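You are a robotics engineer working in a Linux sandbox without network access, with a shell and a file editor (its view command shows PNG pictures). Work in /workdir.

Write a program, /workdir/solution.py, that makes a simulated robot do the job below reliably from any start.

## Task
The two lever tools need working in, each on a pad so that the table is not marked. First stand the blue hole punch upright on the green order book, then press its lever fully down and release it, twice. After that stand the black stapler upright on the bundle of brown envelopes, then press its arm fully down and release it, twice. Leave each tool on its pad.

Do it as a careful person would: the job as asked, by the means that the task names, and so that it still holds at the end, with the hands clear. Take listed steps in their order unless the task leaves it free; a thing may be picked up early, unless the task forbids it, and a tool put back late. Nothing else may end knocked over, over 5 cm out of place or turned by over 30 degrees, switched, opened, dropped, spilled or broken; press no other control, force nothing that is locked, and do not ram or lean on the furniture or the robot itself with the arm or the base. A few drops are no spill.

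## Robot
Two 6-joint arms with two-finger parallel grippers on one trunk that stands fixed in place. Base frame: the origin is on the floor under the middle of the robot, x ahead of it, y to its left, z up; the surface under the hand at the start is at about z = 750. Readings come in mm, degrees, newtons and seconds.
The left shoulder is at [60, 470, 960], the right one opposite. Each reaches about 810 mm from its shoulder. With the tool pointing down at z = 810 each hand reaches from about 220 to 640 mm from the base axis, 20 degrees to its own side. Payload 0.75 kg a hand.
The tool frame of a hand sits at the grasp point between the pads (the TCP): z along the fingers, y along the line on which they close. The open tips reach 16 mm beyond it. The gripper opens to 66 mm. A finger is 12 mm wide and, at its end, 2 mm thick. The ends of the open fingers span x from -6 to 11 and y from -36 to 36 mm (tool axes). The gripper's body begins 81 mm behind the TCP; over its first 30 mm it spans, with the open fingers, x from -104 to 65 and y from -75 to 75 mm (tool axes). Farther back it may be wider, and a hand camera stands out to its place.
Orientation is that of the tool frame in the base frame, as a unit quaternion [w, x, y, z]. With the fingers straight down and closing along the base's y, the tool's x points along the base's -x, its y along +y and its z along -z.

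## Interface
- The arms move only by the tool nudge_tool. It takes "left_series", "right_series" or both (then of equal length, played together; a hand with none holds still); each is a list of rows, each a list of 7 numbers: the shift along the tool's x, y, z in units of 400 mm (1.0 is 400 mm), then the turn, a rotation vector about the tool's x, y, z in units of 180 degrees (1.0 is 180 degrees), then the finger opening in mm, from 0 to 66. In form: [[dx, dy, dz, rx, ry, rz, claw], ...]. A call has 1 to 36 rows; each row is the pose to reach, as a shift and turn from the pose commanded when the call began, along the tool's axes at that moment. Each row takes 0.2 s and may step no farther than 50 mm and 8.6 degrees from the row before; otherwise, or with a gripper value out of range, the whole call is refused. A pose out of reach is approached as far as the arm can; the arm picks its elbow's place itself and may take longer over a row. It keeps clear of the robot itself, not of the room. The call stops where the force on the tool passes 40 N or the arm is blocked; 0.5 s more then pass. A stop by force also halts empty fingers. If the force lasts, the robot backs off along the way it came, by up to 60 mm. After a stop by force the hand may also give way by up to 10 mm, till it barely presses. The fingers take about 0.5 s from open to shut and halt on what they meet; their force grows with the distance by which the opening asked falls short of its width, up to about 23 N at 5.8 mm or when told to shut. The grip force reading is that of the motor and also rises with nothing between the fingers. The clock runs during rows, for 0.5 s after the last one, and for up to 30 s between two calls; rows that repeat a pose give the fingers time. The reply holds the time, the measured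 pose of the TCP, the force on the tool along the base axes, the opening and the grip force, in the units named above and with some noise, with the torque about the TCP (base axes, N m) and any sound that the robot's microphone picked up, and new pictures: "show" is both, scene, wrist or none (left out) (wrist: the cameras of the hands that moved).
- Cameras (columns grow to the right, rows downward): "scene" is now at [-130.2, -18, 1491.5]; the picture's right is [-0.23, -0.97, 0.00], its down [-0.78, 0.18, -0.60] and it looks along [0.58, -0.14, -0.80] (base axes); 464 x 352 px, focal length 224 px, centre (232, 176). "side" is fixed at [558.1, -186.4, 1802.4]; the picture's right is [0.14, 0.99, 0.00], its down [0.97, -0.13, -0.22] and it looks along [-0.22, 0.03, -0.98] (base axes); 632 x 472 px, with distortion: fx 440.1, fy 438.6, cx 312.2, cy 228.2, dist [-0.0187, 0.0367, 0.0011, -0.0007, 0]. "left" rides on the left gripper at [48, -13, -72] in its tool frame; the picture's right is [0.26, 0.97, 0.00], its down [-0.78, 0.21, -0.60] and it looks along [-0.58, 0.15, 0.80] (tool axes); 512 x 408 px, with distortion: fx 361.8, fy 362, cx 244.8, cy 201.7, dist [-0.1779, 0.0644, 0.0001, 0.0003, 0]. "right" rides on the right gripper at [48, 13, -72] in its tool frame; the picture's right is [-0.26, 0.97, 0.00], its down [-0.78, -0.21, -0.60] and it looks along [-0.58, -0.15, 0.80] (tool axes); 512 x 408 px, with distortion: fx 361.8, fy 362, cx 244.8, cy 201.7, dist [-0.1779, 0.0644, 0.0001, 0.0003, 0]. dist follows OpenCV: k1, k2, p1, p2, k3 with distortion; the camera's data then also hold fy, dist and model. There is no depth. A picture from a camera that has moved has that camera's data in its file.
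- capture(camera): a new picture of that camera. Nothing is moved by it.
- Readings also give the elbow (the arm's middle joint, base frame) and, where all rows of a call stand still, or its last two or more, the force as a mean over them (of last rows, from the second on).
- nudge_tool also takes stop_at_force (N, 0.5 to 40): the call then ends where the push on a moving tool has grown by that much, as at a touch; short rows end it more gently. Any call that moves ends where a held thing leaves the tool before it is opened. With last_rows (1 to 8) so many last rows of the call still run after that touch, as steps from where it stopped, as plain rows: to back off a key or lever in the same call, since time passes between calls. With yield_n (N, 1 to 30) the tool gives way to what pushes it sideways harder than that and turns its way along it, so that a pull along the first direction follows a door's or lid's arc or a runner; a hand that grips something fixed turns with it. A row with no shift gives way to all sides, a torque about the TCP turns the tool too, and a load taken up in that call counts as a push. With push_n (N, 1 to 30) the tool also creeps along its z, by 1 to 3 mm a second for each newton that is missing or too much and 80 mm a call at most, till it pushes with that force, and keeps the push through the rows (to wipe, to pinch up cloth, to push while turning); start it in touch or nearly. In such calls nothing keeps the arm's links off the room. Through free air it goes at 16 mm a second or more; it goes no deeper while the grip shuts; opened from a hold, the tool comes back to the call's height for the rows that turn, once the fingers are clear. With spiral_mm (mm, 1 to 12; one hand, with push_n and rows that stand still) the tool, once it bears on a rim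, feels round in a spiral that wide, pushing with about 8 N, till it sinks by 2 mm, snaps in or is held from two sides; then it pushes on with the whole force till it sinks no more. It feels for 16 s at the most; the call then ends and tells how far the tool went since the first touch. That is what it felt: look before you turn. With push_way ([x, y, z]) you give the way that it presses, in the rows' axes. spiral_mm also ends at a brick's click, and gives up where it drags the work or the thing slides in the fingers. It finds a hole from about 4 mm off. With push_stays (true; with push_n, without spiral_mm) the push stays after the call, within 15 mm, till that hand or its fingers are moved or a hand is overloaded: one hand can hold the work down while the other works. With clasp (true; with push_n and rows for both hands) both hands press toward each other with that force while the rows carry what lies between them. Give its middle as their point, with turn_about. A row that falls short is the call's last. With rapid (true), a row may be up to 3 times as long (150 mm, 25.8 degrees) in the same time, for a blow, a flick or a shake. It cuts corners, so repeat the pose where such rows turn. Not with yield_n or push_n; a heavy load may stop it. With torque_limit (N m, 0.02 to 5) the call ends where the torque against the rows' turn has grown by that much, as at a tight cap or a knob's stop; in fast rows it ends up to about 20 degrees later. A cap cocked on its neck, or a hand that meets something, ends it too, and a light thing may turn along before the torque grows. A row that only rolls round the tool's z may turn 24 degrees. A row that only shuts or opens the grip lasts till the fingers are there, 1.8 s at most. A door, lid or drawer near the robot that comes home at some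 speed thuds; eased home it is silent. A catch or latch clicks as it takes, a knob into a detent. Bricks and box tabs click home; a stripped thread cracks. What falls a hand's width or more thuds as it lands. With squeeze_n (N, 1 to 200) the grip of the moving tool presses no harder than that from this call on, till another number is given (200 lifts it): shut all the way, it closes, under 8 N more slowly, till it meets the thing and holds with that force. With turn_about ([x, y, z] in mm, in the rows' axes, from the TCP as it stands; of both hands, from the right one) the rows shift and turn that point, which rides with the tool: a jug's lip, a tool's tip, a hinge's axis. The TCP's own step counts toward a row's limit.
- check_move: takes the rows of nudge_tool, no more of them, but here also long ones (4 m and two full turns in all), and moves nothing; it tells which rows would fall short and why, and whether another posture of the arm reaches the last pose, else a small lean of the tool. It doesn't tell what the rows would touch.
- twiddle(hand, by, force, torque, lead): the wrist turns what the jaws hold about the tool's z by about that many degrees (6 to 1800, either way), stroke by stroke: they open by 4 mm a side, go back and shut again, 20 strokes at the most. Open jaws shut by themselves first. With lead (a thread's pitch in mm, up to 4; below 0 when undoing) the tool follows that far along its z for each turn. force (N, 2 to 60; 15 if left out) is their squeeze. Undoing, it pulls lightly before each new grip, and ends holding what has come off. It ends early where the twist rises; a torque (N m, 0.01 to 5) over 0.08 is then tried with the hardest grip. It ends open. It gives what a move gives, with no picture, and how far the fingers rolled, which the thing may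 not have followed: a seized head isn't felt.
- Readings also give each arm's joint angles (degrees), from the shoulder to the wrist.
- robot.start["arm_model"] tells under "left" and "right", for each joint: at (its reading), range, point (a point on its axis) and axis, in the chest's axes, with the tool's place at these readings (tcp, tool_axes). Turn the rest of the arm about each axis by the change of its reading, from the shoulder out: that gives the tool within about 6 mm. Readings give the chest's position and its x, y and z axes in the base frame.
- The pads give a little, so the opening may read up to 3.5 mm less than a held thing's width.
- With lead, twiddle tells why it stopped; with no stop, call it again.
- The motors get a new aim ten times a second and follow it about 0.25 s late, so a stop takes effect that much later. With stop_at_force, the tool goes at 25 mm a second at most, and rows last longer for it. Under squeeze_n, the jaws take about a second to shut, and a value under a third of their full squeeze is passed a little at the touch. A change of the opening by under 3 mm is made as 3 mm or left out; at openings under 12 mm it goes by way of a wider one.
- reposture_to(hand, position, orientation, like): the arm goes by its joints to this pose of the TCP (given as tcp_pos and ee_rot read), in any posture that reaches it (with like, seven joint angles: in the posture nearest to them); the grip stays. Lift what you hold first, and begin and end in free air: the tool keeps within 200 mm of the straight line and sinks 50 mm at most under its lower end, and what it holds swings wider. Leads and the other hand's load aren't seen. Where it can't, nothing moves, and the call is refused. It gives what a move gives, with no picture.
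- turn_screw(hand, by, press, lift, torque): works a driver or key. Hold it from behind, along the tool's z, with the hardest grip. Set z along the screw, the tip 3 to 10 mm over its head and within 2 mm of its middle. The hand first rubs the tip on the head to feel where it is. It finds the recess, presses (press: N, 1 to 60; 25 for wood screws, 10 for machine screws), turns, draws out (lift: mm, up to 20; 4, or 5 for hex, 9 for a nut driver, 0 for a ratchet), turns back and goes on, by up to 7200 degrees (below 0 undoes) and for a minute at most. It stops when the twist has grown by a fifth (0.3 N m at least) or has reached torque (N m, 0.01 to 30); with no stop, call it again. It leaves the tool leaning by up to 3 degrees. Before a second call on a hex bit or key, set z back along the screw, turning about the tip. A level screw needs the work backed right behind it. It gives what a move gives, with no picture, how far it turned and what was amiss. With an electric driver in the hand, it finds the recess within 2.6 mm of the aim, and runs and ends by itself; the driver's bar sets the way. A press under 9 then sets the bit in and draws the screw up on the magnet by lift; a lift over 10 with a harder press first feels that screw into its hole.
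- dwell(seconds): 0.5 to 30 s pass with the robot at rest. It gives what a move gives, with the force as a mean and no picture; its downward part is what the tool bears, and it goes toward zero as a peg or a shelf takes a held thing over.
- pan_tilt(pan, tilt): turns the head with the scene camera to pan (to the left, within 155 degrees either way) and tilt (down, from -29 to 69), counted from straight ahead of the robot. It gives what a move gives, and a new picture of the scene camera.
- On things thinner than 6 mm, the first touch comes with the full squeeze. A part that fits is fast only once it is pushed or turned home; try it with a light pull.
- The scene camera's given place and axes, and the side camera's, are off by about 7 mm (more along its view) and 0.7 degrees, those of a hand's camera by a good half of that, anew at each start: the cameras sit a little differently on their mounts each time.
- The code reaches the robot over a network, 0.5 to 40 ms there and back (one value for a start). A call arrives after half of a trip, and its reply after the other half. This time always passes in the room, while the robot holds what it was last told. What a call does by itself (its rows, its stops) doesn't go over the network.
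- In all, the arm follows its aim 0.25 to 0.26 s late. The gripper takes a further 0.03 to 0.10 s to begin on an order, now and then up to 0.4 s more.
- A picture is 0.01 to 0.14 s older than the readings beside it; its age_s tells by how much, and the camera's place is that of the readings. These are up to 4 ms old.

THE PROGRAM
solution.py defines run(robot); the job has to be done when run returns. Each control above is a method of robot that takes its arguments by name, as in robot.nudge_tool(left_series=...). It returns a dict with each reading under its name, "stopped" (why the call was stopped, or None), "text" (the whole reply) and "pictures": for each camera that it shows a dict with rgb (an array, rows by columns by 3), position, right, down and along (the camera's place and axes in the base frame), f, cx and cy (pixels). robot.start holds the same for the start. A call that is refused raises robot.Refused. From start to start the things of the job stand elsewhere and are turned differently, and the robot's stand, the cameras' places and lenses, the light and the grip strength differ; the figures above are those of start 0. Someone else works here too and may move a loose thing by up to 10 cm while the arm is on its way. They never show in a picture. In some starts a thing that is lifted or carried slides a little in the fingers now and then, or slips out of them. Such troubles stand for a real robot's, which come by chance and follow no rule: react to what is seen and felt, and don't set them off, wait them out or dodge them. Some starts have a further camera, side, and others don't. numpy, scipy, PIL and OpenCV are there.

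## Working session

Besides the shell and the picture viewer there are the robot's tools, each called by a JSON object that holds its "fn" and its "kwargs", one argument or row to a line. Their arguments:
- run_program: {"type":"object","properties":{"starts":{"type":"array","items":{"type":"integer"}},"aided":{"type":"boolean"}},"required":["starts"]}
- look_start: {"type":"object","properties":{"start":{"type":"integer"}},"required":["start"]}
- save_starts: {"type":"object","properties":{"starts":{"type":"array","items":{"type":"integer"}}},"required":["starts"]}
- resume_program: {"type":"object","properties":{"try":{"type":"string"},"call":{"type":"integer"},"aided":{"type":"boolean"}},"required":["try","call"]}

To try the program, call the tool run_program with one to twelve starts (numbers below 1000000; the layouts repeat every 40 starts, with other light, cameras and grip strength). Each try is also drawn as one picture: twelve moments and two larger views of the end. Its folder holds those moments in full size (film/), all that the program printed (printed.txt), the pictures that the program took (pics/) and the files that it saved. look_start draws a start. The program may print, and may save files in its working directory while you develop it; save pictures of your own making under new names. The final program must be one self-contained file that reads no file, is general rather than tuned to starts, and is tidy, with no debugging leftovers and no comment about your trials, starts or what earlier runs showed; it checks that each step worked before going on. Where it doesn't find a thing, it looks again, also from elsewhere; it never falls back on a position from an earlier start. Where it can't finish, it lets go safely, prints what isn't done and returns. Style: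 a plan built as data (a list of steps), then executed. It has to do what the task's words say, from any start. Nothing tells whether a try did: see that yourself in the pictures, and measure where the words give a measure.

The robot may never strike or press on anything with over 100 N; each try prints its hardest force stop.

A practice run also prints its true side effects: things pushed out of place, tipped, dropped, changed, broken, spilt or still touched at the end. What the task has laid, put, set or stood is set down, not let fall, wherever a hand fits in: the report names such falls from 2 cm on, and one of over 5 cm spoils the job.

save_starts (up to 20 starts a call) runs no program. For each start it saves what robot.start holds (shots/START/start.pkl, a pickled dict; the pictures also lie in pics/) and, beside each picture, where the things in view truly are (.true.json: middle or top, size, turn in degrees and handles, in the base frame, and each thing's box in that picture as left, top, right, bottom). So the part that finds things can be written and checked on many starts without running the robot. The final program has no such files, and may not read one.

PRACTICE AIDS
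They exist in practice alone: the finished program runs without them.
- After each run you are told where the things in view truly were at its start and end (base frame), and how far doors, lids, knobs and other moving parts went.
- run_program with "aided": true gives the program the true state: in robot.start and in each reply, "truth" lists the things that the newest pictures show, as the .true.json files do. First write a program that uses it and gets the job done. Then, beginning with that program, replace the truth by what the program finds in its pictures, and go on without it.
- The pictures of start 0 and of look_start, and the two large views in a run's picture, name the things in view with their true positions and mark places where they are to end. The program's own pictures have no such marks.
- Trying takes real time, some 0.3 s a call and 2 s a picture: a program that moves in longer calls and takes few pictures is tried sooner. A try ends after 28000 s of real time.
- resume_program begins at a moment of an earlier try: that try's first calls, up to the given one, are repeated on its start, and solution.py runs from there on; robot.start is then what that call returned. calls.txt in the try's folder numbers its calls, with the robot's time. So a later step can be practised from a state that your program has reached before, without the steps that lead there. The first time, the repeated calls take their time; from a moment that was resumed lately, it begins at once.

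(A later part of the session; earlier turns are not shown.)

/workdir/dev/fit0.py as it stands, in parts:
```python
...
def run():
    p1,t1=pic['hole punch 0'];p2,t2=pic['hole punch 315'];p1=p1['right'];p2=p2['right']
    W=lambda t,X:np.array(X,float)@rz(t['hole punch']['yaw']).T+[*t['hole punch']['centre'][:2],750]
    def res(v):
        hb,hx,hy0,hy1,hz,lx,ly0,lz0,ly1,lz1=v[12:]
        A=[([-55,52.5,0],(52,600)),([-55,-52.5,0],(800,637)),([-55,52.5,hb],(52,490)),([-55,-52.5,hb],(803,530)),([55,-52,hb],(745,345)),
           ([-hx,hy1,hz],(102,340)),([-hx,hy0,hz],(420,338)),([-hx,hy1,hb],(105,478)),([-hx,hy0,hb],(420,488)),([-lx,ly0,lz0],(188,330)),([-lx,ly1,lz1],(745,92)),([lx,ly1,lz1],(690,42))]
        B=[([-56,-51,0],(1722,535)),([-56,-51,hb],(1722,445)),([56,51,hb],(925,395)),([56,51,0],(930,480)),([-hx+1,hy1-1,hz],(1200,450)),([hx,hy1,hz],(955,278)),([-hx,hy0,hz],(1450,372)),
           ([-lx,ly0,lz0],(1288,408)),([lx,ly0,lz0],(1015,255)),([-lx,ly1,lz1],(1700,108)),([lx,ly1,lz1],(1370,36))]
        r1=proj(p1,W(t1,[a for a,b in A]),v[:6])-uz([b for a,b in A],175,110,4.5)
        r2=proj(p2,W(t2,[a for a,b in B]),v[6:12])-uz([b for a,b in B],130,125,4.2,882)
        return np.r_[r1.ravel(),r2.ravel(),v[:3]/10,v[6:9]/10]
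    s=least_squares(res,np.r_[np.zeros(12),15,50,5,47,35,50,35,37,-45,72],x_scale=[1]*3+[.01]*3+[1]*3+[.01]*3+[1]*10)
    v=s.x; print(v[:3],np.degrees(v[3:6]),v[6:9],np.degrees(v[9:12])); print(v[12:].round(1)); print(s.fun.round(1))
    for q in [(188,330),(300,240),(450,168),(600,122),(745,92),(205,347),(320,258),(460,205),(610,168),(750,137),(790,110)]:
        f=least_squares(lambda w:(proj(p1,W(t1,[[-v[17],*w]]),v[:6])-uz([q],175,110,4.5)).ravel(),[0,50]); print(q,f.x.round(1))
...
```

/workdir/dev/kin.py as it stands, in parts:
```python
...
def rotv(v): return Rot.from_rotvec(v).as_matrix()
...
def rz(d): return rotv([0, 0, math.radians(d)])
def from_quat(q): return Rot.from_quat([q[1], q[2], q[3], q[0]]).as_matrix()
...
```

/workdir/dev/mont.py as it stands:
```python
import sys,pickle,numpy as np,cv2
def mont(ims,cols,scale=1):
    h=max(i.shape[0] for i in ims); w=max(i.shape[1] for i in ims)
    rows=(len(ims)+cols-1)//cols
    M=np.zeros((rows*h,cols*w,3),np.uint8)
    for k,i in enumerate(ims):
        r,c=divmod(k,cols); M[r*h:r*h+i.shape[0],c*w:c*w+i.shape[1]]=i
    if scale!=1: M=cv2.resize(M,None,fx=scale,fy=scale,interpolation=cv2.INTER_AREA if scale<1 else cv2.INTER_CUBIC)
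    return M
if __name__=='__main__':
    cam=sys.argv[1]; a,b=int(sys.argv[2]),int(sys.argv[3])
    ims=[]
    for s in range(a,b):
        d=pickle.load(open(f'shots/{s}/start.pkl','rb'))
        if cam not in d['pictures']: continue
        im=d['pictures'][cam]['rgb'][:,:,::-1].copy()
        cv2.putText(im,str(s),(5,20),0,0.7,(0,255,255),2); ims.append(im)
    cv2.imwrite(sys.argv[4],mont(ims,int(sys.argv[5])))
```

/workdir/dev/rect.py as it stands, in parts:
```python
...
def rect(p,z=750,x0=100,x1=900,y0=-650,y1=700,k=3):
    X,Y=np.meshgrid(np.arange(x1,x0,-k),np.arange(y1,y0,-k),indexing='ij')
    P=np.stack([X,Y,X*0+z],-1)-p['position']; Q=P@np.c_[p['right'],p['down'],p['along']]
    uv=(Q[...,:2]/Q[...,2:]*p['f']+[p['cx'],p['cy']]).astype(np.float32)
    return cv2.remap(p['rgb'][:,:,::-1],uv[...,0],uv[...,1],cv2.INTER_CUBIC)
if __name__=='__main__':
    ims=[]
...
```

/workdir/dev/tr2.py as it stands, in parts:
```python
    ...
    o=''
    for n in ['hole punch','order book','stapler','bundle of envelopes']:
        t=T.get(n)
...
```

View /workdir/dev/m1.png

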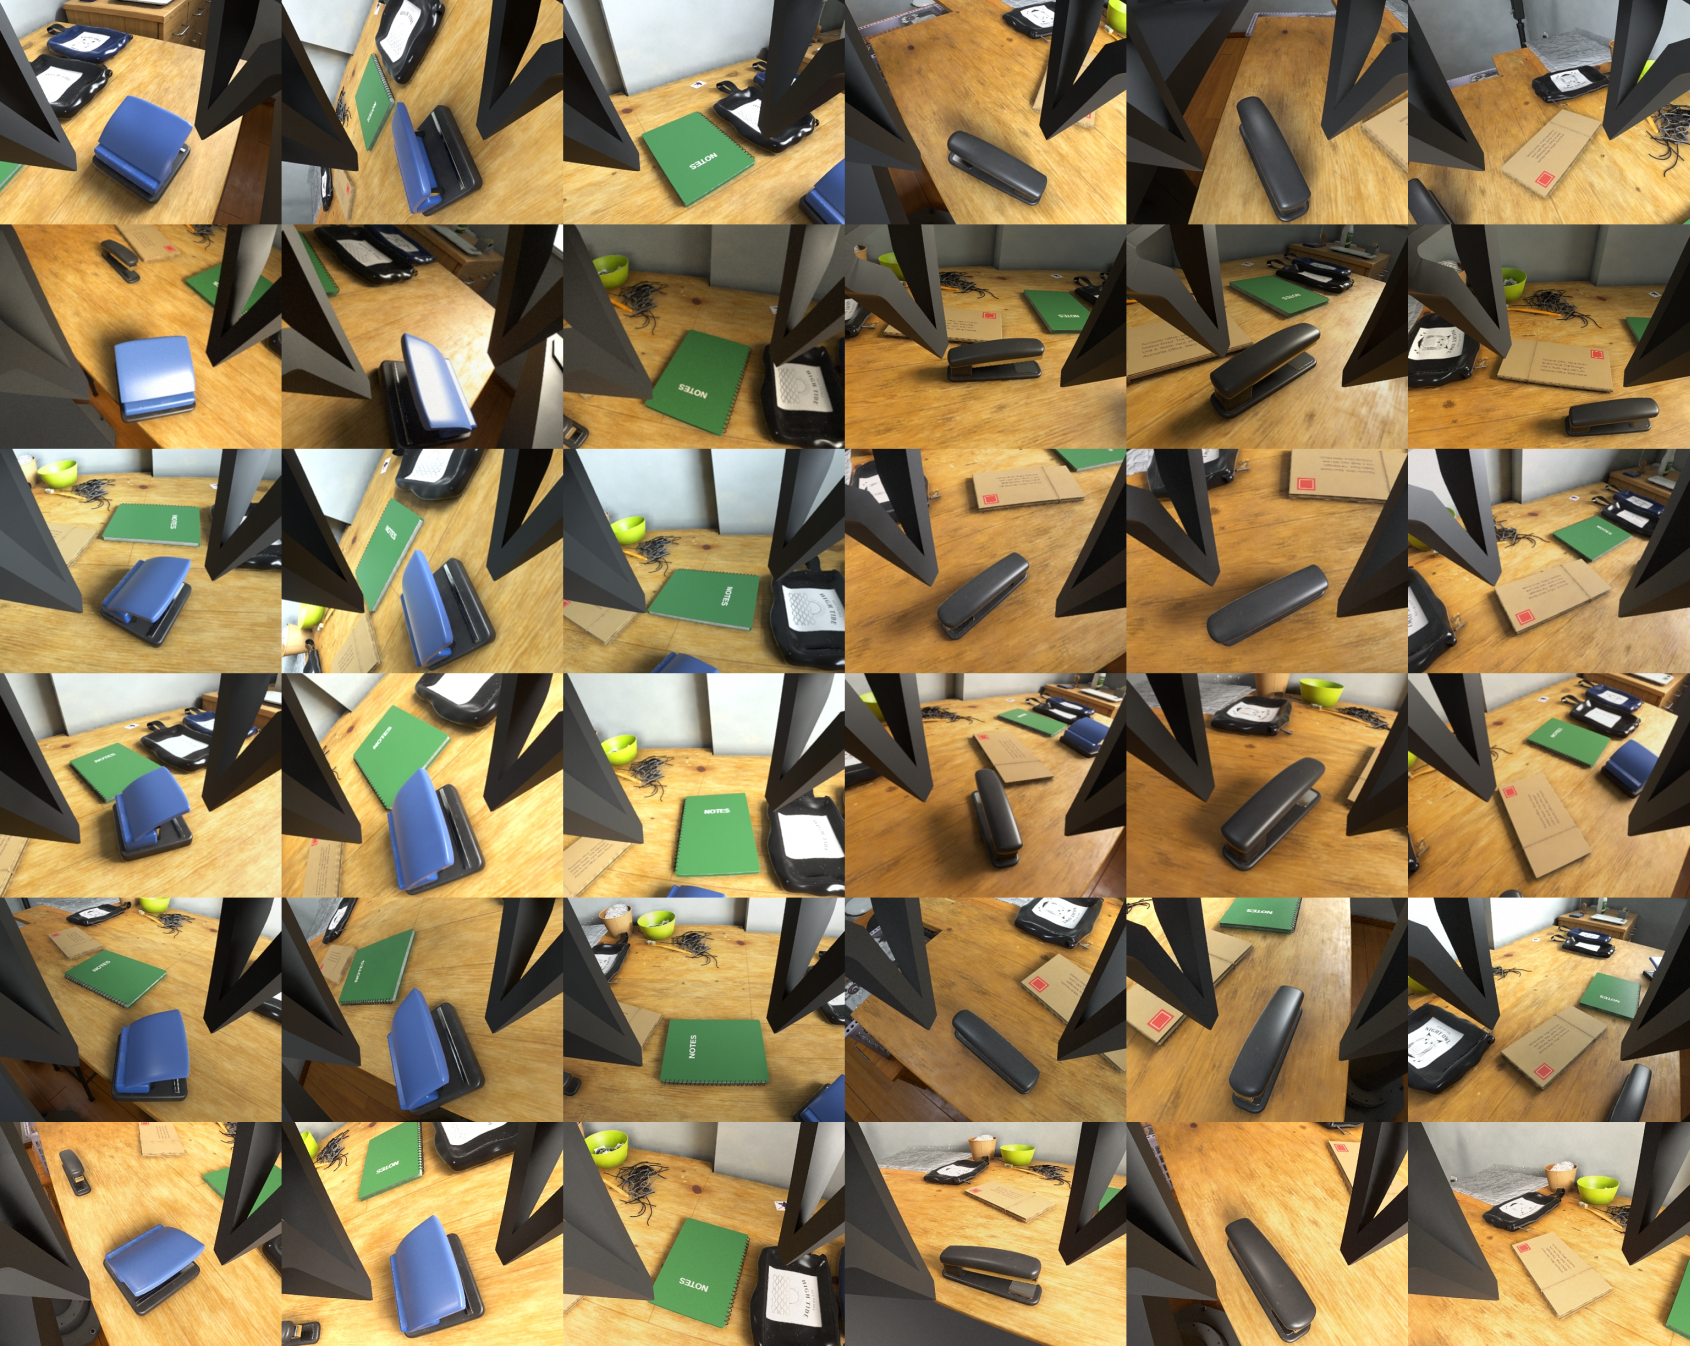

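View /workdir/dev/m2.png

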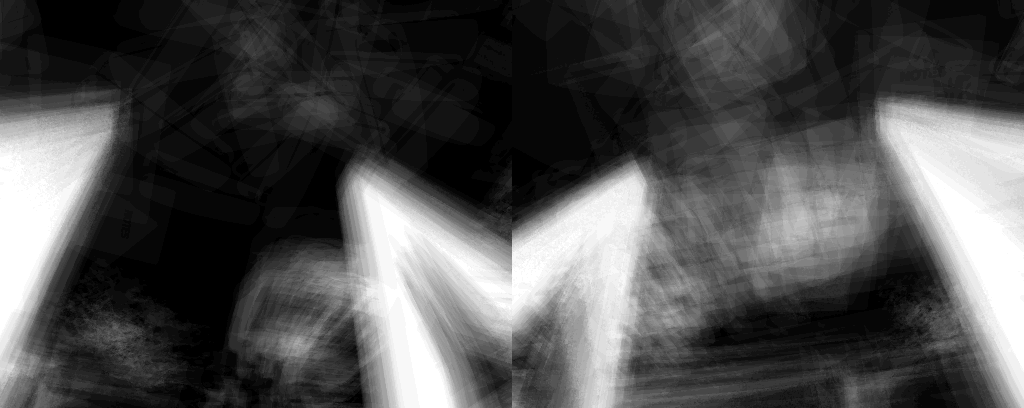

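```bash
cd /workdir; cat > dev/vis.py <<'E'
from kin import *
TABLE_Z=750.
def slab(x0,x1,y0,y1,z0,z1,r,bevel=0):
    ring=lambda r,i,z:[[cx+(r-i)*math.cos(a+t),cy+(r-i)*math.sin(a+t),z] for cx,cy,a in((x1-r,y1-r,0),(x0+r,y1-r,math.pi/2),(x0+r,y0+r,math.pi),(x1-r,y0+r,-math.pi/2)) for t in np.linspace(0,math.pi/2,4)]
    return np.array(ring(r,0,z0)+ring(r,0,z1-bevel)+(ring(r,bevel,z1) if bevel else []))
P0=dict(bx=57.5,by=52.5,bz=16,br=7,hx=48,hy0=1,hy1=46,hz=38,lx=50,y0=32.5,z0=40.5,z1=53,z2=63,z3=69.6,z4=73.6,y4=-43,y5=-50,z5=74,t=6,lx4=50,m=25)
def punch_parts(bx,by,bz,br,hx,hy0,hy1,hz,lx,y0,z0,z1,z2,z3,z4,y4,y5,z5,t,lx4,m):
    rib=lambda x,y,z,t:[[s*x,y,z-d] for s in(-1,1) for d in(0,t)]
    ribs=[rib(lx,y0,z0,3),rib(lx,16,z1,t-1),rib(lx,-4,z2,t),rib(lx,-24,z3,t),rib(lx4,y4,z4,t)+rib(m,y5,z5,t)]
    return [slab(-bx,bx,-by,by,1,bz,br,2),slab(-hx,hx,hy0,hy1,bz,hz,4,2)]+[np.array(a+b) for a,b in zip(ribs,ribs[1:])]
S0=dict(bx=75,by=19,bz=10,br=10,px0=42,px1=68,py=13,x0=-74,x1=72,w=18,zb0=42,zb1=28,t0=50,t1=56,t2=55,t3=50,t4=42,w0=11,w4=14,sh=6,wt=10)
def stapler_parts(bx,by,bz,br,px0,px1,py,x0,x1,w,zb0,zb1,t0,t1,t2,t3,t4,w0,w4,sh,wt):
    arm=[]
    for x,ww,top in((x0,w0,t0),(x0+12,w-1,(t0+3*t1)/4),(-35,w,t1),(0,w,t2),(35,w,t3),(x1-6,w,t4+1),(x1,w4,t4-3)):
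        lo=np.interp(x,[-74,72],[zb0,zb1])
        arm+=[[x,s*y,z] for s in(-1,1) for y,z in((ww-2,lo),(ww,lo+3),(ww,max(lo+3,top-sh)),(ww*wt/18,top))]
    return [slab(-bx,bx,-by,by,1,bz,br,3),slab(px0,px1,-py,py,bz,32,3),np.array(arm)]
def sheet(a,b,z): return [np.array([[s*a/2,t*b/2,z] for s in(-1,1) for t in(-1,1)],float)]
PARTS={'hole punch':punch_parts(**P0),'stapler':stapler_parts(**S0),'order book':sheet(155,210,13),'bundle of envelopes':sheet(222,112,14)}

class View:
    def __init__(s,pic,tool=None,opening=66):
        rgb=pic['rgb']; h,w=rgb.shape[:2]
        s.eye=np.array(pic['position'],float); U,_,V=np.linalg.svd(np.c_[pic['right'],pic['down'],pic['along']]); s.R=U@V
        K=np.array([[pic['f'],0,pic['cx']],[0,pic.get('fy',pic['f']),pic['cy']],[0,0,1.]])
        zoom,pad=(1,24) if tool else (2,0)
        s.f=pic['f']*zoom; s.c=np.array([pic['cx'],pic['cy']])*zoom+pad
        K2=np.array([[s.f,0,s.c[0]],[0,s.f,s.c[1]],[0,0,1]])
        mx,my=cv2.initUndistortRectifyMap(K,np.array(pic.get('dist',np.zeros(5)),float),None,K2,(w*zoom+2*pad,h*zoom+2*pad),cv2.CV_32F)
        s.rgb=cv2.remap(cv2.GaussianBlur(rgb.astype(np.float32),(0,0),0.6),mx,my,cv2.INTER_LINEAR,borderMode=cv2.BORDER_REPLICATE)
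        s.ok=((mx>1)&(mx<w-2)&(my>1)&(my<h-2)).astype(np.uint8)
        s.tool=tool; s.pivot=tool[0] if tool else s.eye
        s.sigma=np.r_[[5.]*3,[.045]*3] if tool else np.r_[[4.]*3,[.007]*3]
        if tool:
            for sg in(-1,1):
                pts=np.array([[x,sg*(opening/2+y),z] for xs,ys,z in(((-11,11),(-5,7),21),((-22,22),(-6,42),-35)) for x in xs for y in ys])
                s.hide(tool[0]+pts@tool[1].T)
        R,G,B=[s.rgb[...,i]+8 for i in range(3)]
        warm=np.log(R/B); green=np.log(G/np.sqrt(R*B)); light=np.log(R+G+B)
        wood=(warm>.35)&(R>G)&(G>B)&(s.ok>0)&(R>70)
        s.w0=np.median(warm[wood]); s.l0=np.median(light[wood]); s.g0=np.median(green[wood])
        s.warm=warm/s.w0; s.green=green-s.g0; s.light=light-s.l0; s.gr=np.log(G/R)
        sg=lambda a:1/(1+np.exp(-np.clip(a,-30,30)))
        s.isgreen=sg((s.gr-.10)/.04)*sg((np.log(G/B)-.12)/.04)*sg((1.1-np.log(G/B))/.1)
        s.isblue=sg((-warm-.1)/.07)*(1-s.isgreen)
        s.isdark=sg((.45-s.warm)/.08)*sg((-.15-s.light)/.1)*(1-s.isgreen)
        s.ev={'order book':s.isgreen,'stapler':s.isdark*sg((warm+.35)/.07),'hole punch':np.maximum(s.isdark,sg((.03-warm)/.05)*(1-s.isgreen))}
    def hide(s,X):
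        cv2.fillConvexPoly(s.ok,cv2.convexHull(np.clip(s.px(X),-5e3,5e3).astype(np.int32)),0)
    def px(s,X,d=None):
        if d is not None: X=(X-s.pivot-d[:3])@rotv(d[3:])+s.pivot
        Y=(X-s.eye)@s.R
        return Y[...,:2]/np.maximum(Y[...,2:],5)*s.f+s.c
def placed(X,pose): return X@rz(pose[2]).T+[pose[0],pose[1],pose[3]]
def sample(img,uv):
    uv=uv.astype(np.float32); return cv2.remap(img,uv[...,0].reshape(-1,uv.shape[-2]),uv[...,1].reshape(-1,uv.shape[-2]),cv2.INTER_LINEAR).reshape(uv.shape[:-1]+img.shape[2:])
def outline(v,parts,pose,d,gap=4,idx=False):
    hulls=[]
    for V in parts:
        uv=v.px(placed(V,pose),d); i=cv2.convexHull(uv.astype(np.float32),returnPoints=False)[:,0]
        e=np.roll(uv[i],-1,0)-uv[i]; L=np.linalg.norm(e,axis=1)+1e-9; n=np.c_[e[:,1],-e[:,0]]/L[:,None]
        hulls.append((V[i],uv[i],L,n,i))
    Xs,Ns,Is=[],[],[]
    for k,(V,uv,L,n,i) in enumerate(hulls):
        cum=np.r_[0,np.cumsum(L)]; t=np.arange(gap/2,cum[-1],max(gap,cum[-1]/400)); j=np.searchsorted(cum,t)-1; a=((t-cum[j])/L[j])[:,None]
        j2=(j+1)%len(V); X=V[j]*(1-a)+V[j2]*a; q=uv[j]*(1-a)+uv[j2]*a+n[j]*2.5; keep=np.ones(len(t),bool)
        for m,(_,uv2,_,n2,_) in enumerate(hulls):
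            if m!=k: keep&=(q@n2.T-(uv2*n2).sum(1)).max(1)>0
        Xs.append(X[keep]); Ns.append(n[j][keep]); Is.append(np.c_[np.full(len(t),k),i[j],i[j2],a][keep])
    return (np.vstack(Xs),np.vstack(Ns))+((np.vstack(Is),) if idx else ())
def edges(v,ev,uv,n,reach,W=4):
    t=np.arange(-reach-W,reach+W+1); pts=uv[:,None]+n[:,None]*t[None,:,None]
    e=sample(ev,pts); c=np.c_[np.zeros(len(e)),np.cumsum(e,1)]; m=2*reach+1
    step=((c[:,W:W+m]-c[:,:m])-(c[:,2*W+1:]-c[:,W+1:W+1+m]))/W
    col=sample(v.rgb,pts); g=np.linalg.norm(col[:,W+1:W+1+m]-col[:,W-1:W-1+m],axis=2)/(col[:,W:W+m].sum(2)/3+30)
    g=g/(g.max(1,keepdims=True)+.15)
    good=sample(v.ok,pts)[:,W:W+m]>0
    sc=np.maximum(step,0)*(.35+g)*np.exp(-.5*(t[W:W+m]/(reach*.8))**2)*good
    k=np.clip(sc.argmax(1),1,m-2); r=np.arange(len(k)); a,b,c_=sc[r,k-1],sc[r,k],sc[r,k+1]
    off=k-reach+np.clip(.5*(a-c_)/np.minimum(a-2*b+c_,-1e-6),-1,1)
    seen=good[:,reach]
    return off,np.clip(step[r,k],0,1)*seen*good[r,k+1]*good[r,k-1],seen
def fit(v,name,pose,d=None,reaches=(24,16,10,6,4,4),sp=(200,200,60),parts=None,sigma=None):
    parts=parts or PARTS[name]; pose=np.array(pose,float); p0=pose.copy(); d=np.zeros(6) if d is None else d.copy()
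    sg=np.r_[sp,v.sigma if sigma is None else sigma]
    for reach in reaches:
        X,n=outline(v,parts,pose,d); uv=v.px(placed(X,pose),d)
        off,w,seen=edges(v,v.ev[name],uv,n,reach); goal=(uv*n).sum(1)+off
        f=lambda x:(v.px(placed(X,np.r_[x[:3],pose[3]]),x[3:])*n).sum(1)
        x=np.r_[pose[:3],d]; h=np.r_[[.1]*6,[1e-3]*3]; f0=f(x); J=np.stack([(f(x+np.eye(9)[i]*h[i])-f0)/h[i] for i in range(9)],1)
        dx=np.zeros(9); s_=max(1.,reach/4)
        for it in range(5):
            r=goal-f0-J@dx; ww=w/(1+(r/(s_*(3 if it==0 else 1)))**2)/(2*s_)**2
            H=J.T@(J*ww[:,None])+np.diag(1/sg**2); dx=np.linalg.solve(H,J.T@(ww*(goal-f0))-(x-np.r_[p0[:3],np.zeros(6)])/sg**2)
        x=x+dx; pose[:3]=x[:3]; d=x[3:]
    r=goal-f(x)
    q=(w*np.exp(-.5*(r/1.5)**2)).sum()/max(seen.sum(),1)
    return pose,d,q,seen.mean(),np.linalg.inv(H)
def draw(v,items,k=2,crop=True):
    im=cv2.resize((255*(v.rgb[...,::-1]/255)**.75*(.6+.4*v.ok[...,None])).astype(np.uint8),None,fx=k,fy=k,interpolation=cv2.INTER_CUBIC); U=[]
    for parts,pose,d in items:
        X,n=outline(v,parts,pose,d); uv=(v.px(placed(X,pose),d)+.5)*k-.5; U.append(uv)
        for u in uv: cv2.circle(im,(int(round(u[0])),int(round(u[1]))),1,(255,0,255),-1)
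    if crop:
        U=np.vstack(U); c=(U.min(0)+U.max(0))/2; h=int((U.max(0)-U.min(0)).max()/2+15); im=cv2.getRectSubPix(im,(2*h,2*h),(float(c[0]),float(c[1])))
        im=cv2.resize(im,(crop,crop),interpolation=cv2.INTER_AREA)
    return im[::-1,::-1].copy() if v.tool else im
E
cat > dev/data.py <<'E'
import sys,pickle,glob; sys.path.insert(0,'/workdir/dev')
from vis import *
from mont import mont
np.set_printoptions(suppress=True,linewidth=200,precision=1)
def items(name,old=True):
    for f in sorted(glob.glob('/workdir/runs/006_*/log.pkl'))+(['/workdir/runs/003_start2/log.pkl'] if old else []):
        last=None
        for tag,r in pickle.load(open(f,'rb')):
            if 'clock' in r: last=r
            if tag.startswith(name) and 'taken' in r:
                side=list(r['pictures'])[0]; T={t['name']:t for t in r['truth']}; t=T.get(name) or r['all'][name]
                yield f.split('/')[3][9:],side,View(r['pictures'][side],(np.array(last[side+'_tcp_pos']),from_quat(last[side+'_ee_rot']))),np.array([*t['centre'][:2],t['yaw'],750.]),r
E
cat > dev/t2.py <<'E'
from data import *
name=sys.argv[1]; ims=[]
for s,side,v,pose,r in items(name):
    p,d,q,vis,C=fit(v,name,pose,reaches=(30,30,24,16,10,6,4,4),sp=(.5,.5,.4))
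    print(s,side,d[:3],np.degrees(d[3:]),'tool',np.degrees(v.tool[1].T@d[3:]),'%.2f %.2f'%(q,vis))
    ims.append(draw(v,[(PARTS[name],p,d)],crop=300))
cv2.imwrite('/workdir/dev/m1.png',mont(ims[:6]+ims[-12:],6))
E
cd dev; time python3 t2.py 'hole punch'
```

```text
40 right [-7.1 -2.   8.8] [ 0.8 -2.1 -2.1] tool [-1.8 -0.9  2.3] 0.53 0.96
40 right [ -8.8 -11.9   0.4] [-0.6  1.9 -1. ] tool [0.9 0.2 2. ] 0.69 1.00
41 right [-0.2  6.8  4.9] [-1.2 -2.5  2.4] tool [ 2.9 -0.3 -2.3] 0.47 0.97
41 right [ 5.5 14.8  8. ] [-0.4 -2.5  1. ] tool [-1.1 -2.5  0.3] 0.43 0.93
42 right [-11.1   0.3   4.8] [ 1.3  0.2 -0.2] tool [-1.2 -0.3  0.4] 0.75 1.00
42 right [-7.5 -3.2  2.2] [ 0.4 -1.3 -1.8] tool [-0.9 -2.   0.5] 0.70 1.00
43 right [-21.4   7.9   4.4] [ 0.6 -0.3  3.3] tool [-1.7 -0.2 -2.9] 0.68 1.00
43 right [-5.2 -7.2  5.6] [ 1.3 -3.1  0.5] tool [-2. -2. -2.] 0.61 1.00
44 right [ 4.9 -2.6  1.1] [ 0.8 -1.2  0.1] tool [ 0.5 -1.4 -0.1] 0.71 1.00
44 right [-0.5 -9.  -8.1] [ 0.1 -1.  -0.9] tool [ 0.5 -1.2  0.1] 0.62 1.00
45 right [-3.1 -7.6  5.4] [-1.6  0.7  1.5] tool [-0.4  1.8 -1.4] 0.60 0.92
45 right [-6.7 -3.3  0.3] [-1.2 -0.4  1.9] tool [ 1.3  0.7 -1.8] 0.61 1.00
46 right [-8.6 -8.   0.8] [ 0.7 -3.5 -0.4] tool [ 3.3 -1.5  0.1] 0.58 1.00
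46 right [-11.2  -0.5   4.2] [-0.9 -0.3  1.7] tool [ 0.9  0.9 -1.5] 0.58 1.00
47 right [ 3.1 -2.8  2.3] [-2.3 -3.5  6. ] tool [ 2.1 -0.2 -7. ] 0.51 0.90
47 right [14.2 11.6  2.4] [-0.5  0.8  4.7] tool [ 0.9 -2.7 -3.9] 0.63 0.97
48 right [-7.4  7.7  3.8] [-1.5  0.4  2.9] tool [ 0.9  1.5 -2.7] 0.75 0.84
48 right [-10.9   4.4   4.2] [ 1.3 -0.1  0.4] tool [-1.2 -0.5 -0.1] 0.53 1.00
49 right [-2.9  6.3 -2.8] [-6.5 -2.4  4.8] tool [ 7.6  1.2 -3.3] 0.74 0.82
49 right [-5.  13.1  6.5] [-1.3 -5.5  3.3] tool [ 2.8 -5.9  0.1] 0.56 0.67
50 right [-15.6  14.9   8.5] [-0.4  1.2  0.7] tool [ 0.8  0.6 -1.1] 0.57 0.89
50 right [0.3 1.5 4.3] [ 4.3 -0.2 -0.4] tool [-1.6 -3.1 -2.5] 0.53 0.84
57 left [ 2.1 -4.2  8.4] [ 0.3  1.3 -1. ] tool [-0.1  1.4  1. ] 0.47 1.00
2 right [ 3.5 -3.7 -1.9] [0.9 2.1 1.7] tool [-1.6  2.  -1.4] 0.32 0.89
2 right [-8.2  7.6 -1.1] [1.3 4.1 1.5] tool [-3.8  2.5  0.5] 0.35 0.38
2 right [-10.7 -14.5   0. ] [-1.2  2.1 -0.9] tool [-1.   1.7  1.6] 0.33 0.63
2 right [ -3.4 -14.3   6.9] [-0.8  1.3 -0.1] tool [-1.1  0.   1. ] 0.48 0.80
2 right [-0.  -8.2 -5.9] [ 3.1  1.1 -1.3] tool [ 3.2 -1.5  0.2] 0.59 0.55
2 right [-6.6 13.1 -9.3] [-0.6  2.1  0.1] tool [ 1.6  0.6 -1.4] 0.35 0.90
real	0m2.859s
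user	0m2.806s
sys	0m0.191s
```

View /workdir/dev/m1.png

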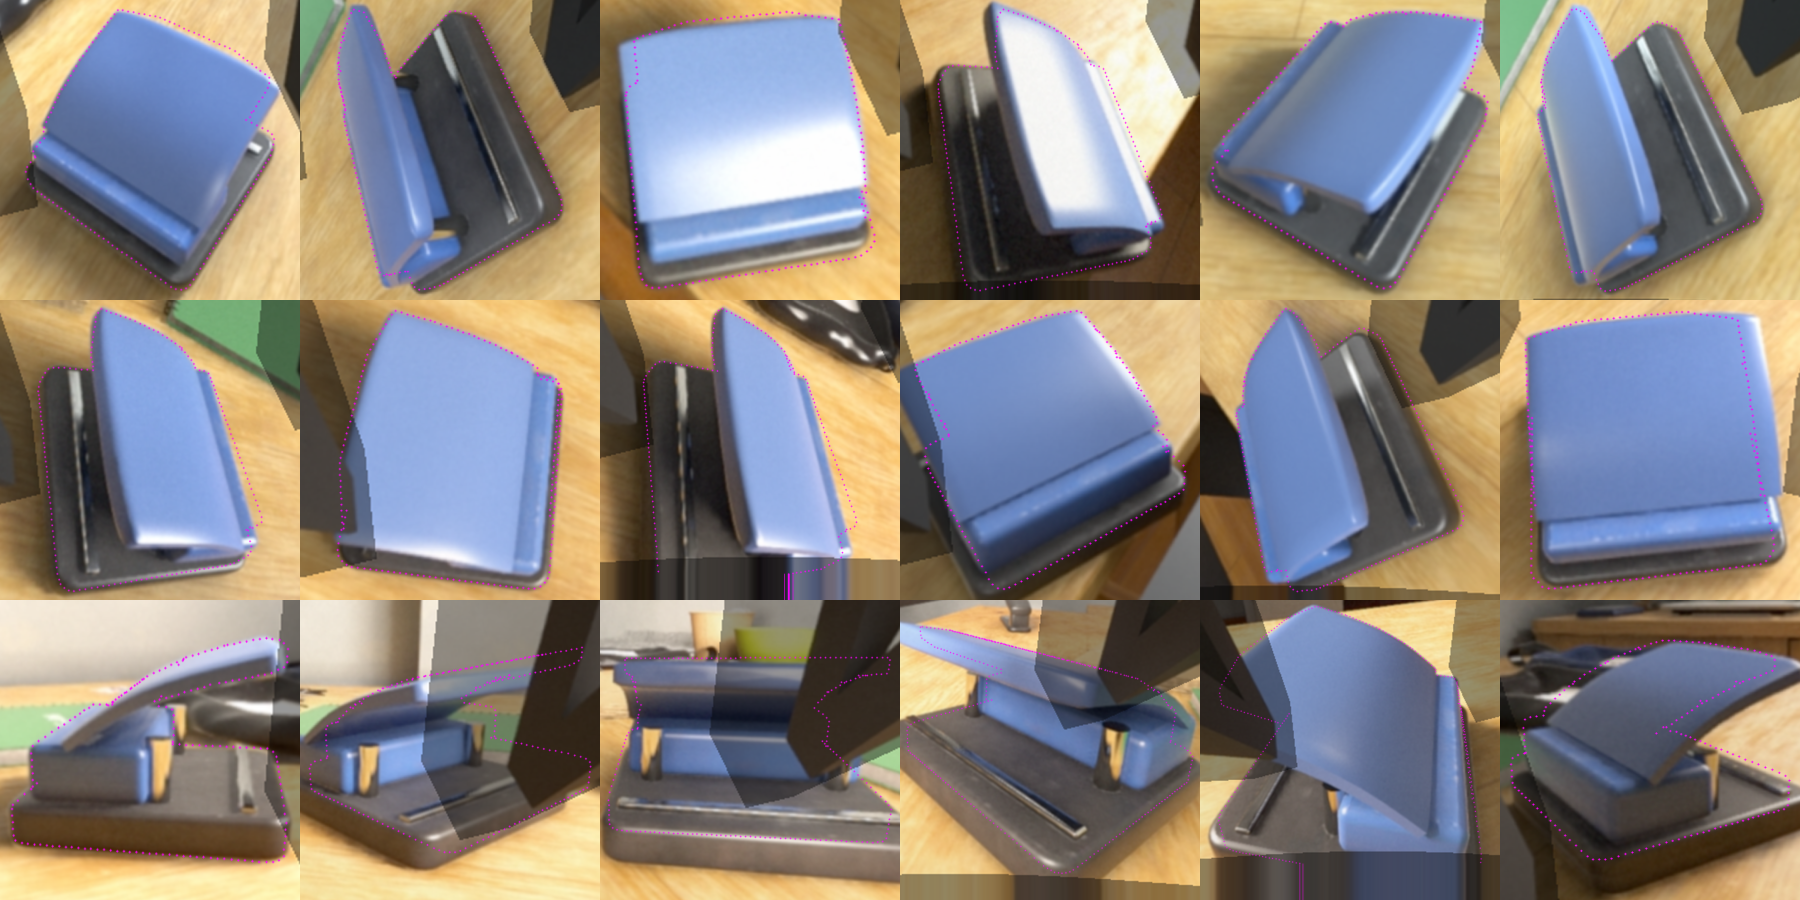

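```bash
cd /workdir/dev; cat > shape.py <<'E'
from data import *
import json
def optimise(name,make,S,fixed,iters=8,sig=4):
    D=[(s,v,pose) for s,side,v,pose,r in items(name)]
    keys=[k for k in S if k not in fixed]; S=dict(S); S0_=dict(S); st=[(p,None) for s,v,p in D]
    for it in range(iters):
        parts=make(**S); dparts=[make(**{**S,k:S[k]+.1}) for k in keys]
        H=np.eye(len(keys))/sig**2; b=-np.array([S[k]-S0_[k] for k in keys])/sig**2; Q=[]
        for i,(s,v,pose) in enumerate(D):
            p,d,q,vis,C=fit(v,name,pose,reaches=(30,30,24,16,10,6,4,4),sp=(.5,.5,.4),parts=parts); st[i]=(p,d); Q.append(q)
            X,n,I=outline(v,parts,p,d,idx=True); uv=v.px(placed(X,p),d); reach=10 if it<3 else 6
            off,w,seen=edges(v,v.ev[name],uv,n,reach); f0=(uv*n).sum(1)
            def pts(pp):
                A=np.vstack(pp); o=np.r_[0,np.cumsum([len(x) for x in pp])][I[:,0].astype(int)]
                return A[o+I[:,1].astype(int)]*(1-I[:,3:])+A[o+I[:,2].astype(int)]*I[:,3:]
            Js=np.stack([((v.px(placed(pts(pp),p),d)*n).sum(1)-f0)/.1 for pp in dparts],1)
            h=np.r_[[.1]*3,[1e-3]*3]; Jd=np.stack([((v.px(placed(X,p),d+np.eye(6)[k]*h[k])*n).sum(1)-f0)/h[k] for k in range(6)],1)
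            ww=w/(1+(off/(4 if it<3 else 2))**2)/9
            A=Jd.T@(Jd*ww[:,None])+np.diag(1/v.sigma**2); Bm=Jd.T@(Js*ww[:,None]); bd=Jd.T@(ww*off)-d/v.sigma**2
            H+=Js.T@(Js*ww[:,None])-Bm.T@np.linalg.solve(A,Bm); b+=Js.T@(ww*off)-Bm.T@np.linalg.solve(A,bd)
        dx=np.linalg.solve(H,b)
        for k,x in zip(keys,dx): S[k]=round(float(S[k]+x),2)
        print(it,'q %.3f'%np.mean(Q))
    print({k:round(x,1) for k,x in S.items()})
    parts=make(**S); ims=[draw(v,[(parts,p,d)],crop=260) for (s,v,_),(p,d) in zip(D,st)]
    A=np.array([np.r_[d[:3],np.degrees(d[3:])] for p,d in st]); print('mean',A.mean(0),'sd',A.std(0))
    return S,ims
if __name__=='__main__':
    a,i1=optimise('hole punch',punch_parts,{**P0,'lx':53,'lx4':53},['bx','by','br'])
    b,i2=optimise('stapler',stapler_parts,S0,['bx','by'])
    json.dump([a,b],open('shapes.json','w'))
    cv2.imwrite('m1.png',mont(i1[:3]+i1[-10:-6]+i2[:7]+i2[-7:],7))
E
time python3 shape.py
```

```text
0 q 0.599
1 q 0.676
2 q 0.700
3 q 0.706
4 q 0.711
5 q 0.712
6 q 0.713
7 q 0.713
{'bx': 57.5, 'by': 52.5, 'bz': 9.2, 'br': 7, 'hx': 52.8, 'hy0': -0.2, 'hy1': 46.2, 'hz': 29.7, 'lx': 54.5, 'y0': 31.1, 'z0': 33.1, 'z1': 44.7, 'z2': 55.5, 'z3': 62.3, 'z4': 67.5, 'y4': -44.3, 'y5': -47.8, 'z5': 67.6, 't': 10.4, 'lx4': 53.8, 'm': 25.8}
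mean [-2.   1.5 -2.7 -0.6  0.1  1.4] sd [4.6 4.7 5.  1.8 1.9 2.1]
0 q 0.596
1 q 0.639
2 q 0.638
3 q 0.638
4 q 0.638
5 q 0.639
6 q 0.638
7 q 0.638
{'bx': 75, 'by': 19, 'bz': 3.8, 'br': 11.2, 'px0': 41.4, 'px1': 65.1, 'py': 10.2, 'x0': -68.0, 'x1': 70.8, 'w': 16.9, 'zb0': 42.9, 'zb1': 29.8, 't0': 51.1, 't1': 56.6, 't2': 54.0, 't3': 47.4, 't4': 39.7, 'w0': 12.4, 'w4': 13.5, 'sh': 6.0, 'wt': 9.8}
mean [ 0.6  2.7 -0.2 -0.2  0.2  0.6] sd [3.6 3.6 3.4 1.8 1.5 1.7]
real	0m16.532s
user	0m16.152s
sys	0m0.709s
```

View /workdir/dev/m1.png

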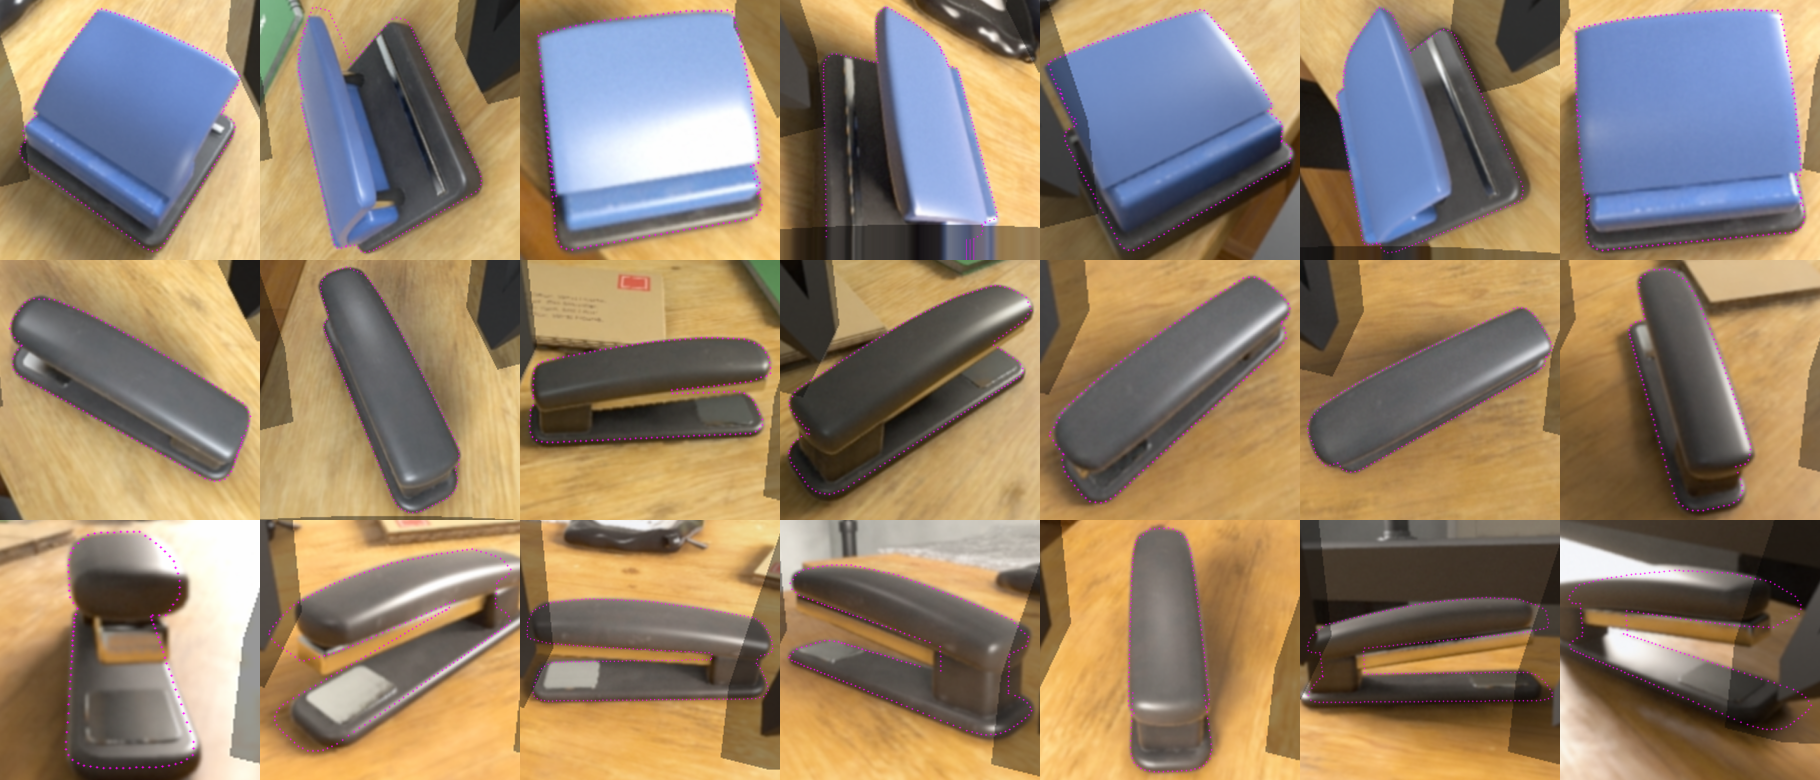

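```bash
cd /workdir/dev; python3 - <<'E'
s=open('vis.py').read()
a=s.index("        s.isdark="); b=s.index("    def hide")
s=s[:a]+'''        Y=np.maximum(R,G)-B; Y=Y/np.median(Y[wood]); s.Y=Y
        s.isdark=sg((.36-Y)/.07)*sg((-.1-s.light)/.1)*(1-s.isgreen)
        s.ev={'order book':s.isgreen,'stapler':s.isdark*sg((warm+.35)/.07),'hole punch':np.maximum(s.isdark,sg((.03-warm)/.05)*(1-s.isgreen))}
'''+s[b:]
s=s.replace("col=sample(v.rgb,pts); g=np.linalg.norm(col[:,W+1:W+1+m]-col[:,W-1:W-1+m],axis=2)/(col[:,W:W+m].sum(2)/3+30)","col=sample(v.rgb,pts); g=np.linalg.norm(col[:,W+1:W+1+m]-col[:,W-1:W-1+m],axis=2)/(col[:,W:W+m].sum(2)/6+60)")
s=s.replace("g=g/(g.max(1,keepdims=True)+.15)","g=g/(g.max(1,keepdims=True)+.1)").replace("np.maximum(step,0)*(.35+g)","np.maximum(step,0)*(.15+g)")
open('vis.py','w').write(s)
s=open('shape.py').read()
s=s.replace("ims=[draw(v,[(parts,p,d)],crop=260) for (s,v,_),(p,d) in zip(D,st)]","ims=[draw(v,[(parts,p,d)],crop=260) for (s,v,_),(p,d) in zip(D,st)]")
s=s.replace("{**P0,'lx':53,'lx4':53},['bx','by','br']","{**P0,'lx':53,'lx4':53,'hx':52,'t':8},['bx','by','br']")
open('shape.py','w').write(s)
E
time python3 shape.py | grep -v '^[0-6] q'
```

```text
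7 q 0.694
{'bx': 57.5, 'by': 52.5, 'bz': 15.6, 'br': 7, 'hx': 52.4, 'hy0': 0.1, 'hy1': 44.9, 'hz': 37.0, 'lx': 54.1, 'y0': 30.9, 'z0': 39.0, 'z1': 50.9, 'z2': 61.3, 'z3': 68.1, 'z4': 72.8, 'y4': -44.2, 'y5': -47.9, 'z5': 73.0, 't': 8.1, 'lx4': 53.5, 'm': 27.8}
mean [-1.   0.4  2.  -0.5 -0.2  1.3] sd [4.  4.8 4.4 1.6 2.  2.2]
7 q 0.659
{'bx': 75, 'by': 19, 'bz': 7.1, 'br': 11.8, 'px0': 43.1, 'px1': 66.5, 'py': 15.0, 'x0': -68.1, 'x1': 71.6, 'w': 17.2, 'zb0': 45.5, 'zb1': 30.0, 't0': 53.1, 't1': 58.0, 't2': 55.6, 't3': 49.0, 't4': 40.1, 'w0': 11.6, 'w4': 12.2, 'sh': 6.5, 'wt': 12.5}
mean [ 0.3  2.   0.7 -0.2 -0.   0.5] sd [3.4 4.2 3.5 1.8 1.6 1.6]
real	0m18.027s
user	0m17.685s
sys	0m0.728s
```

View /workdir/dev/m1.png

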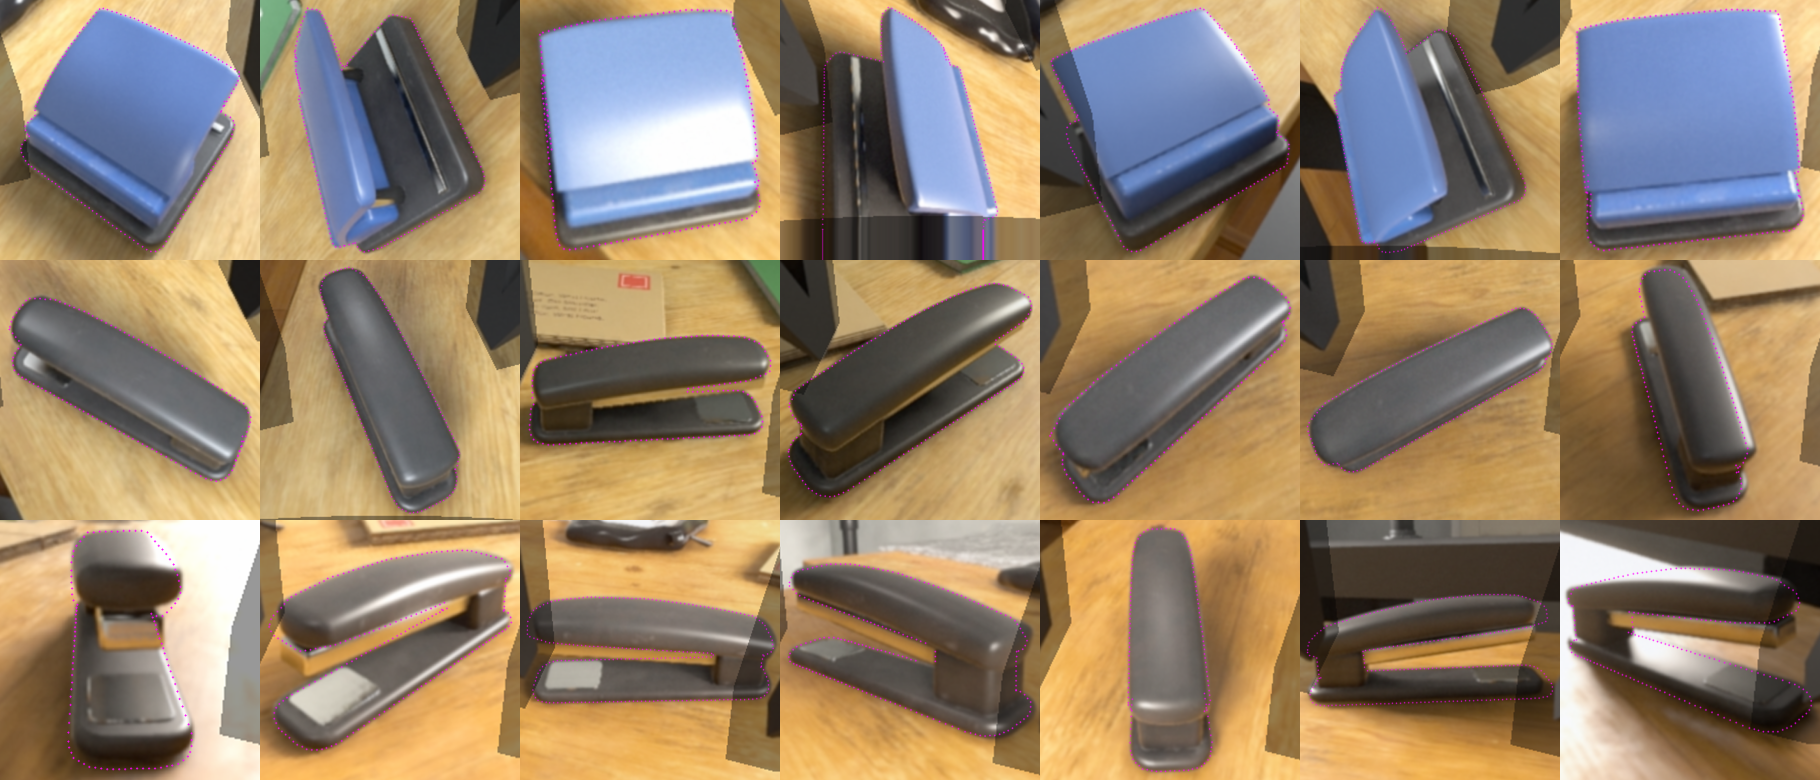

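```bash
cd /workdir/dev; cat > t3.py <<'E'
from data import *
ims=[]
def top(v,img,pose,k=1.6):
    X,Y=np.meshgrid(np.arange(-170,170,k),np.arange(120,-120,-k)); P=placed(np.stack([X,Y,X*0+14],-1),pose)
    uv=v.px(P).astype(np.float32); return cv2.remap(img,uv[...,0],uv[...,1],cv2.INTER_LINEAR)
g=lambda a,lo,hi:np.repeat(np.clip((a-lo)/(hi-lo)*255,0,255).astype(np.uint8)[...,None],3,2)
cols=[]
for (s,side,v,pose,r) in list(items('bundle',False))[:9]:
    sv=View(dict(pickle.load(open(f'/workdir/runs/006_start{s}/log.pkl','rb')))['survey']['pictures']['scene'])
    c=[]
    for u in(v,sv):
        c+=[top(u,u.rgb[...,::-1].copy(),pose).astype(np.uint8),g(top(u,u.warm,pose),.3,1.3),g(top(u,u.green,pose),-.3,.1)]
    cols.append(np.vstack(c))
cv2.imwrite('m1.png',np.hstack(cols))
E
python3 t3.py
```

```text
Traceback (most recent call last):
  File "/workdir/dev/t3.py", line 8, in <module>
    for (s,side,v,pose,r) in list(items('bundle',False))[:9]:
                             ~~~~^^^^^^^^^^^^^^^^^^^^^^^
  File "/workdir/dev/data.py", line 11, in items
    side=list(r['pictures'])[0]; T={t['name']:t for t in r['truth']}; t=T.get(name) or r['all'][name]
                                                                                       ~~~~~~~~^^^^^^
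KeyError: 'bundle'
```

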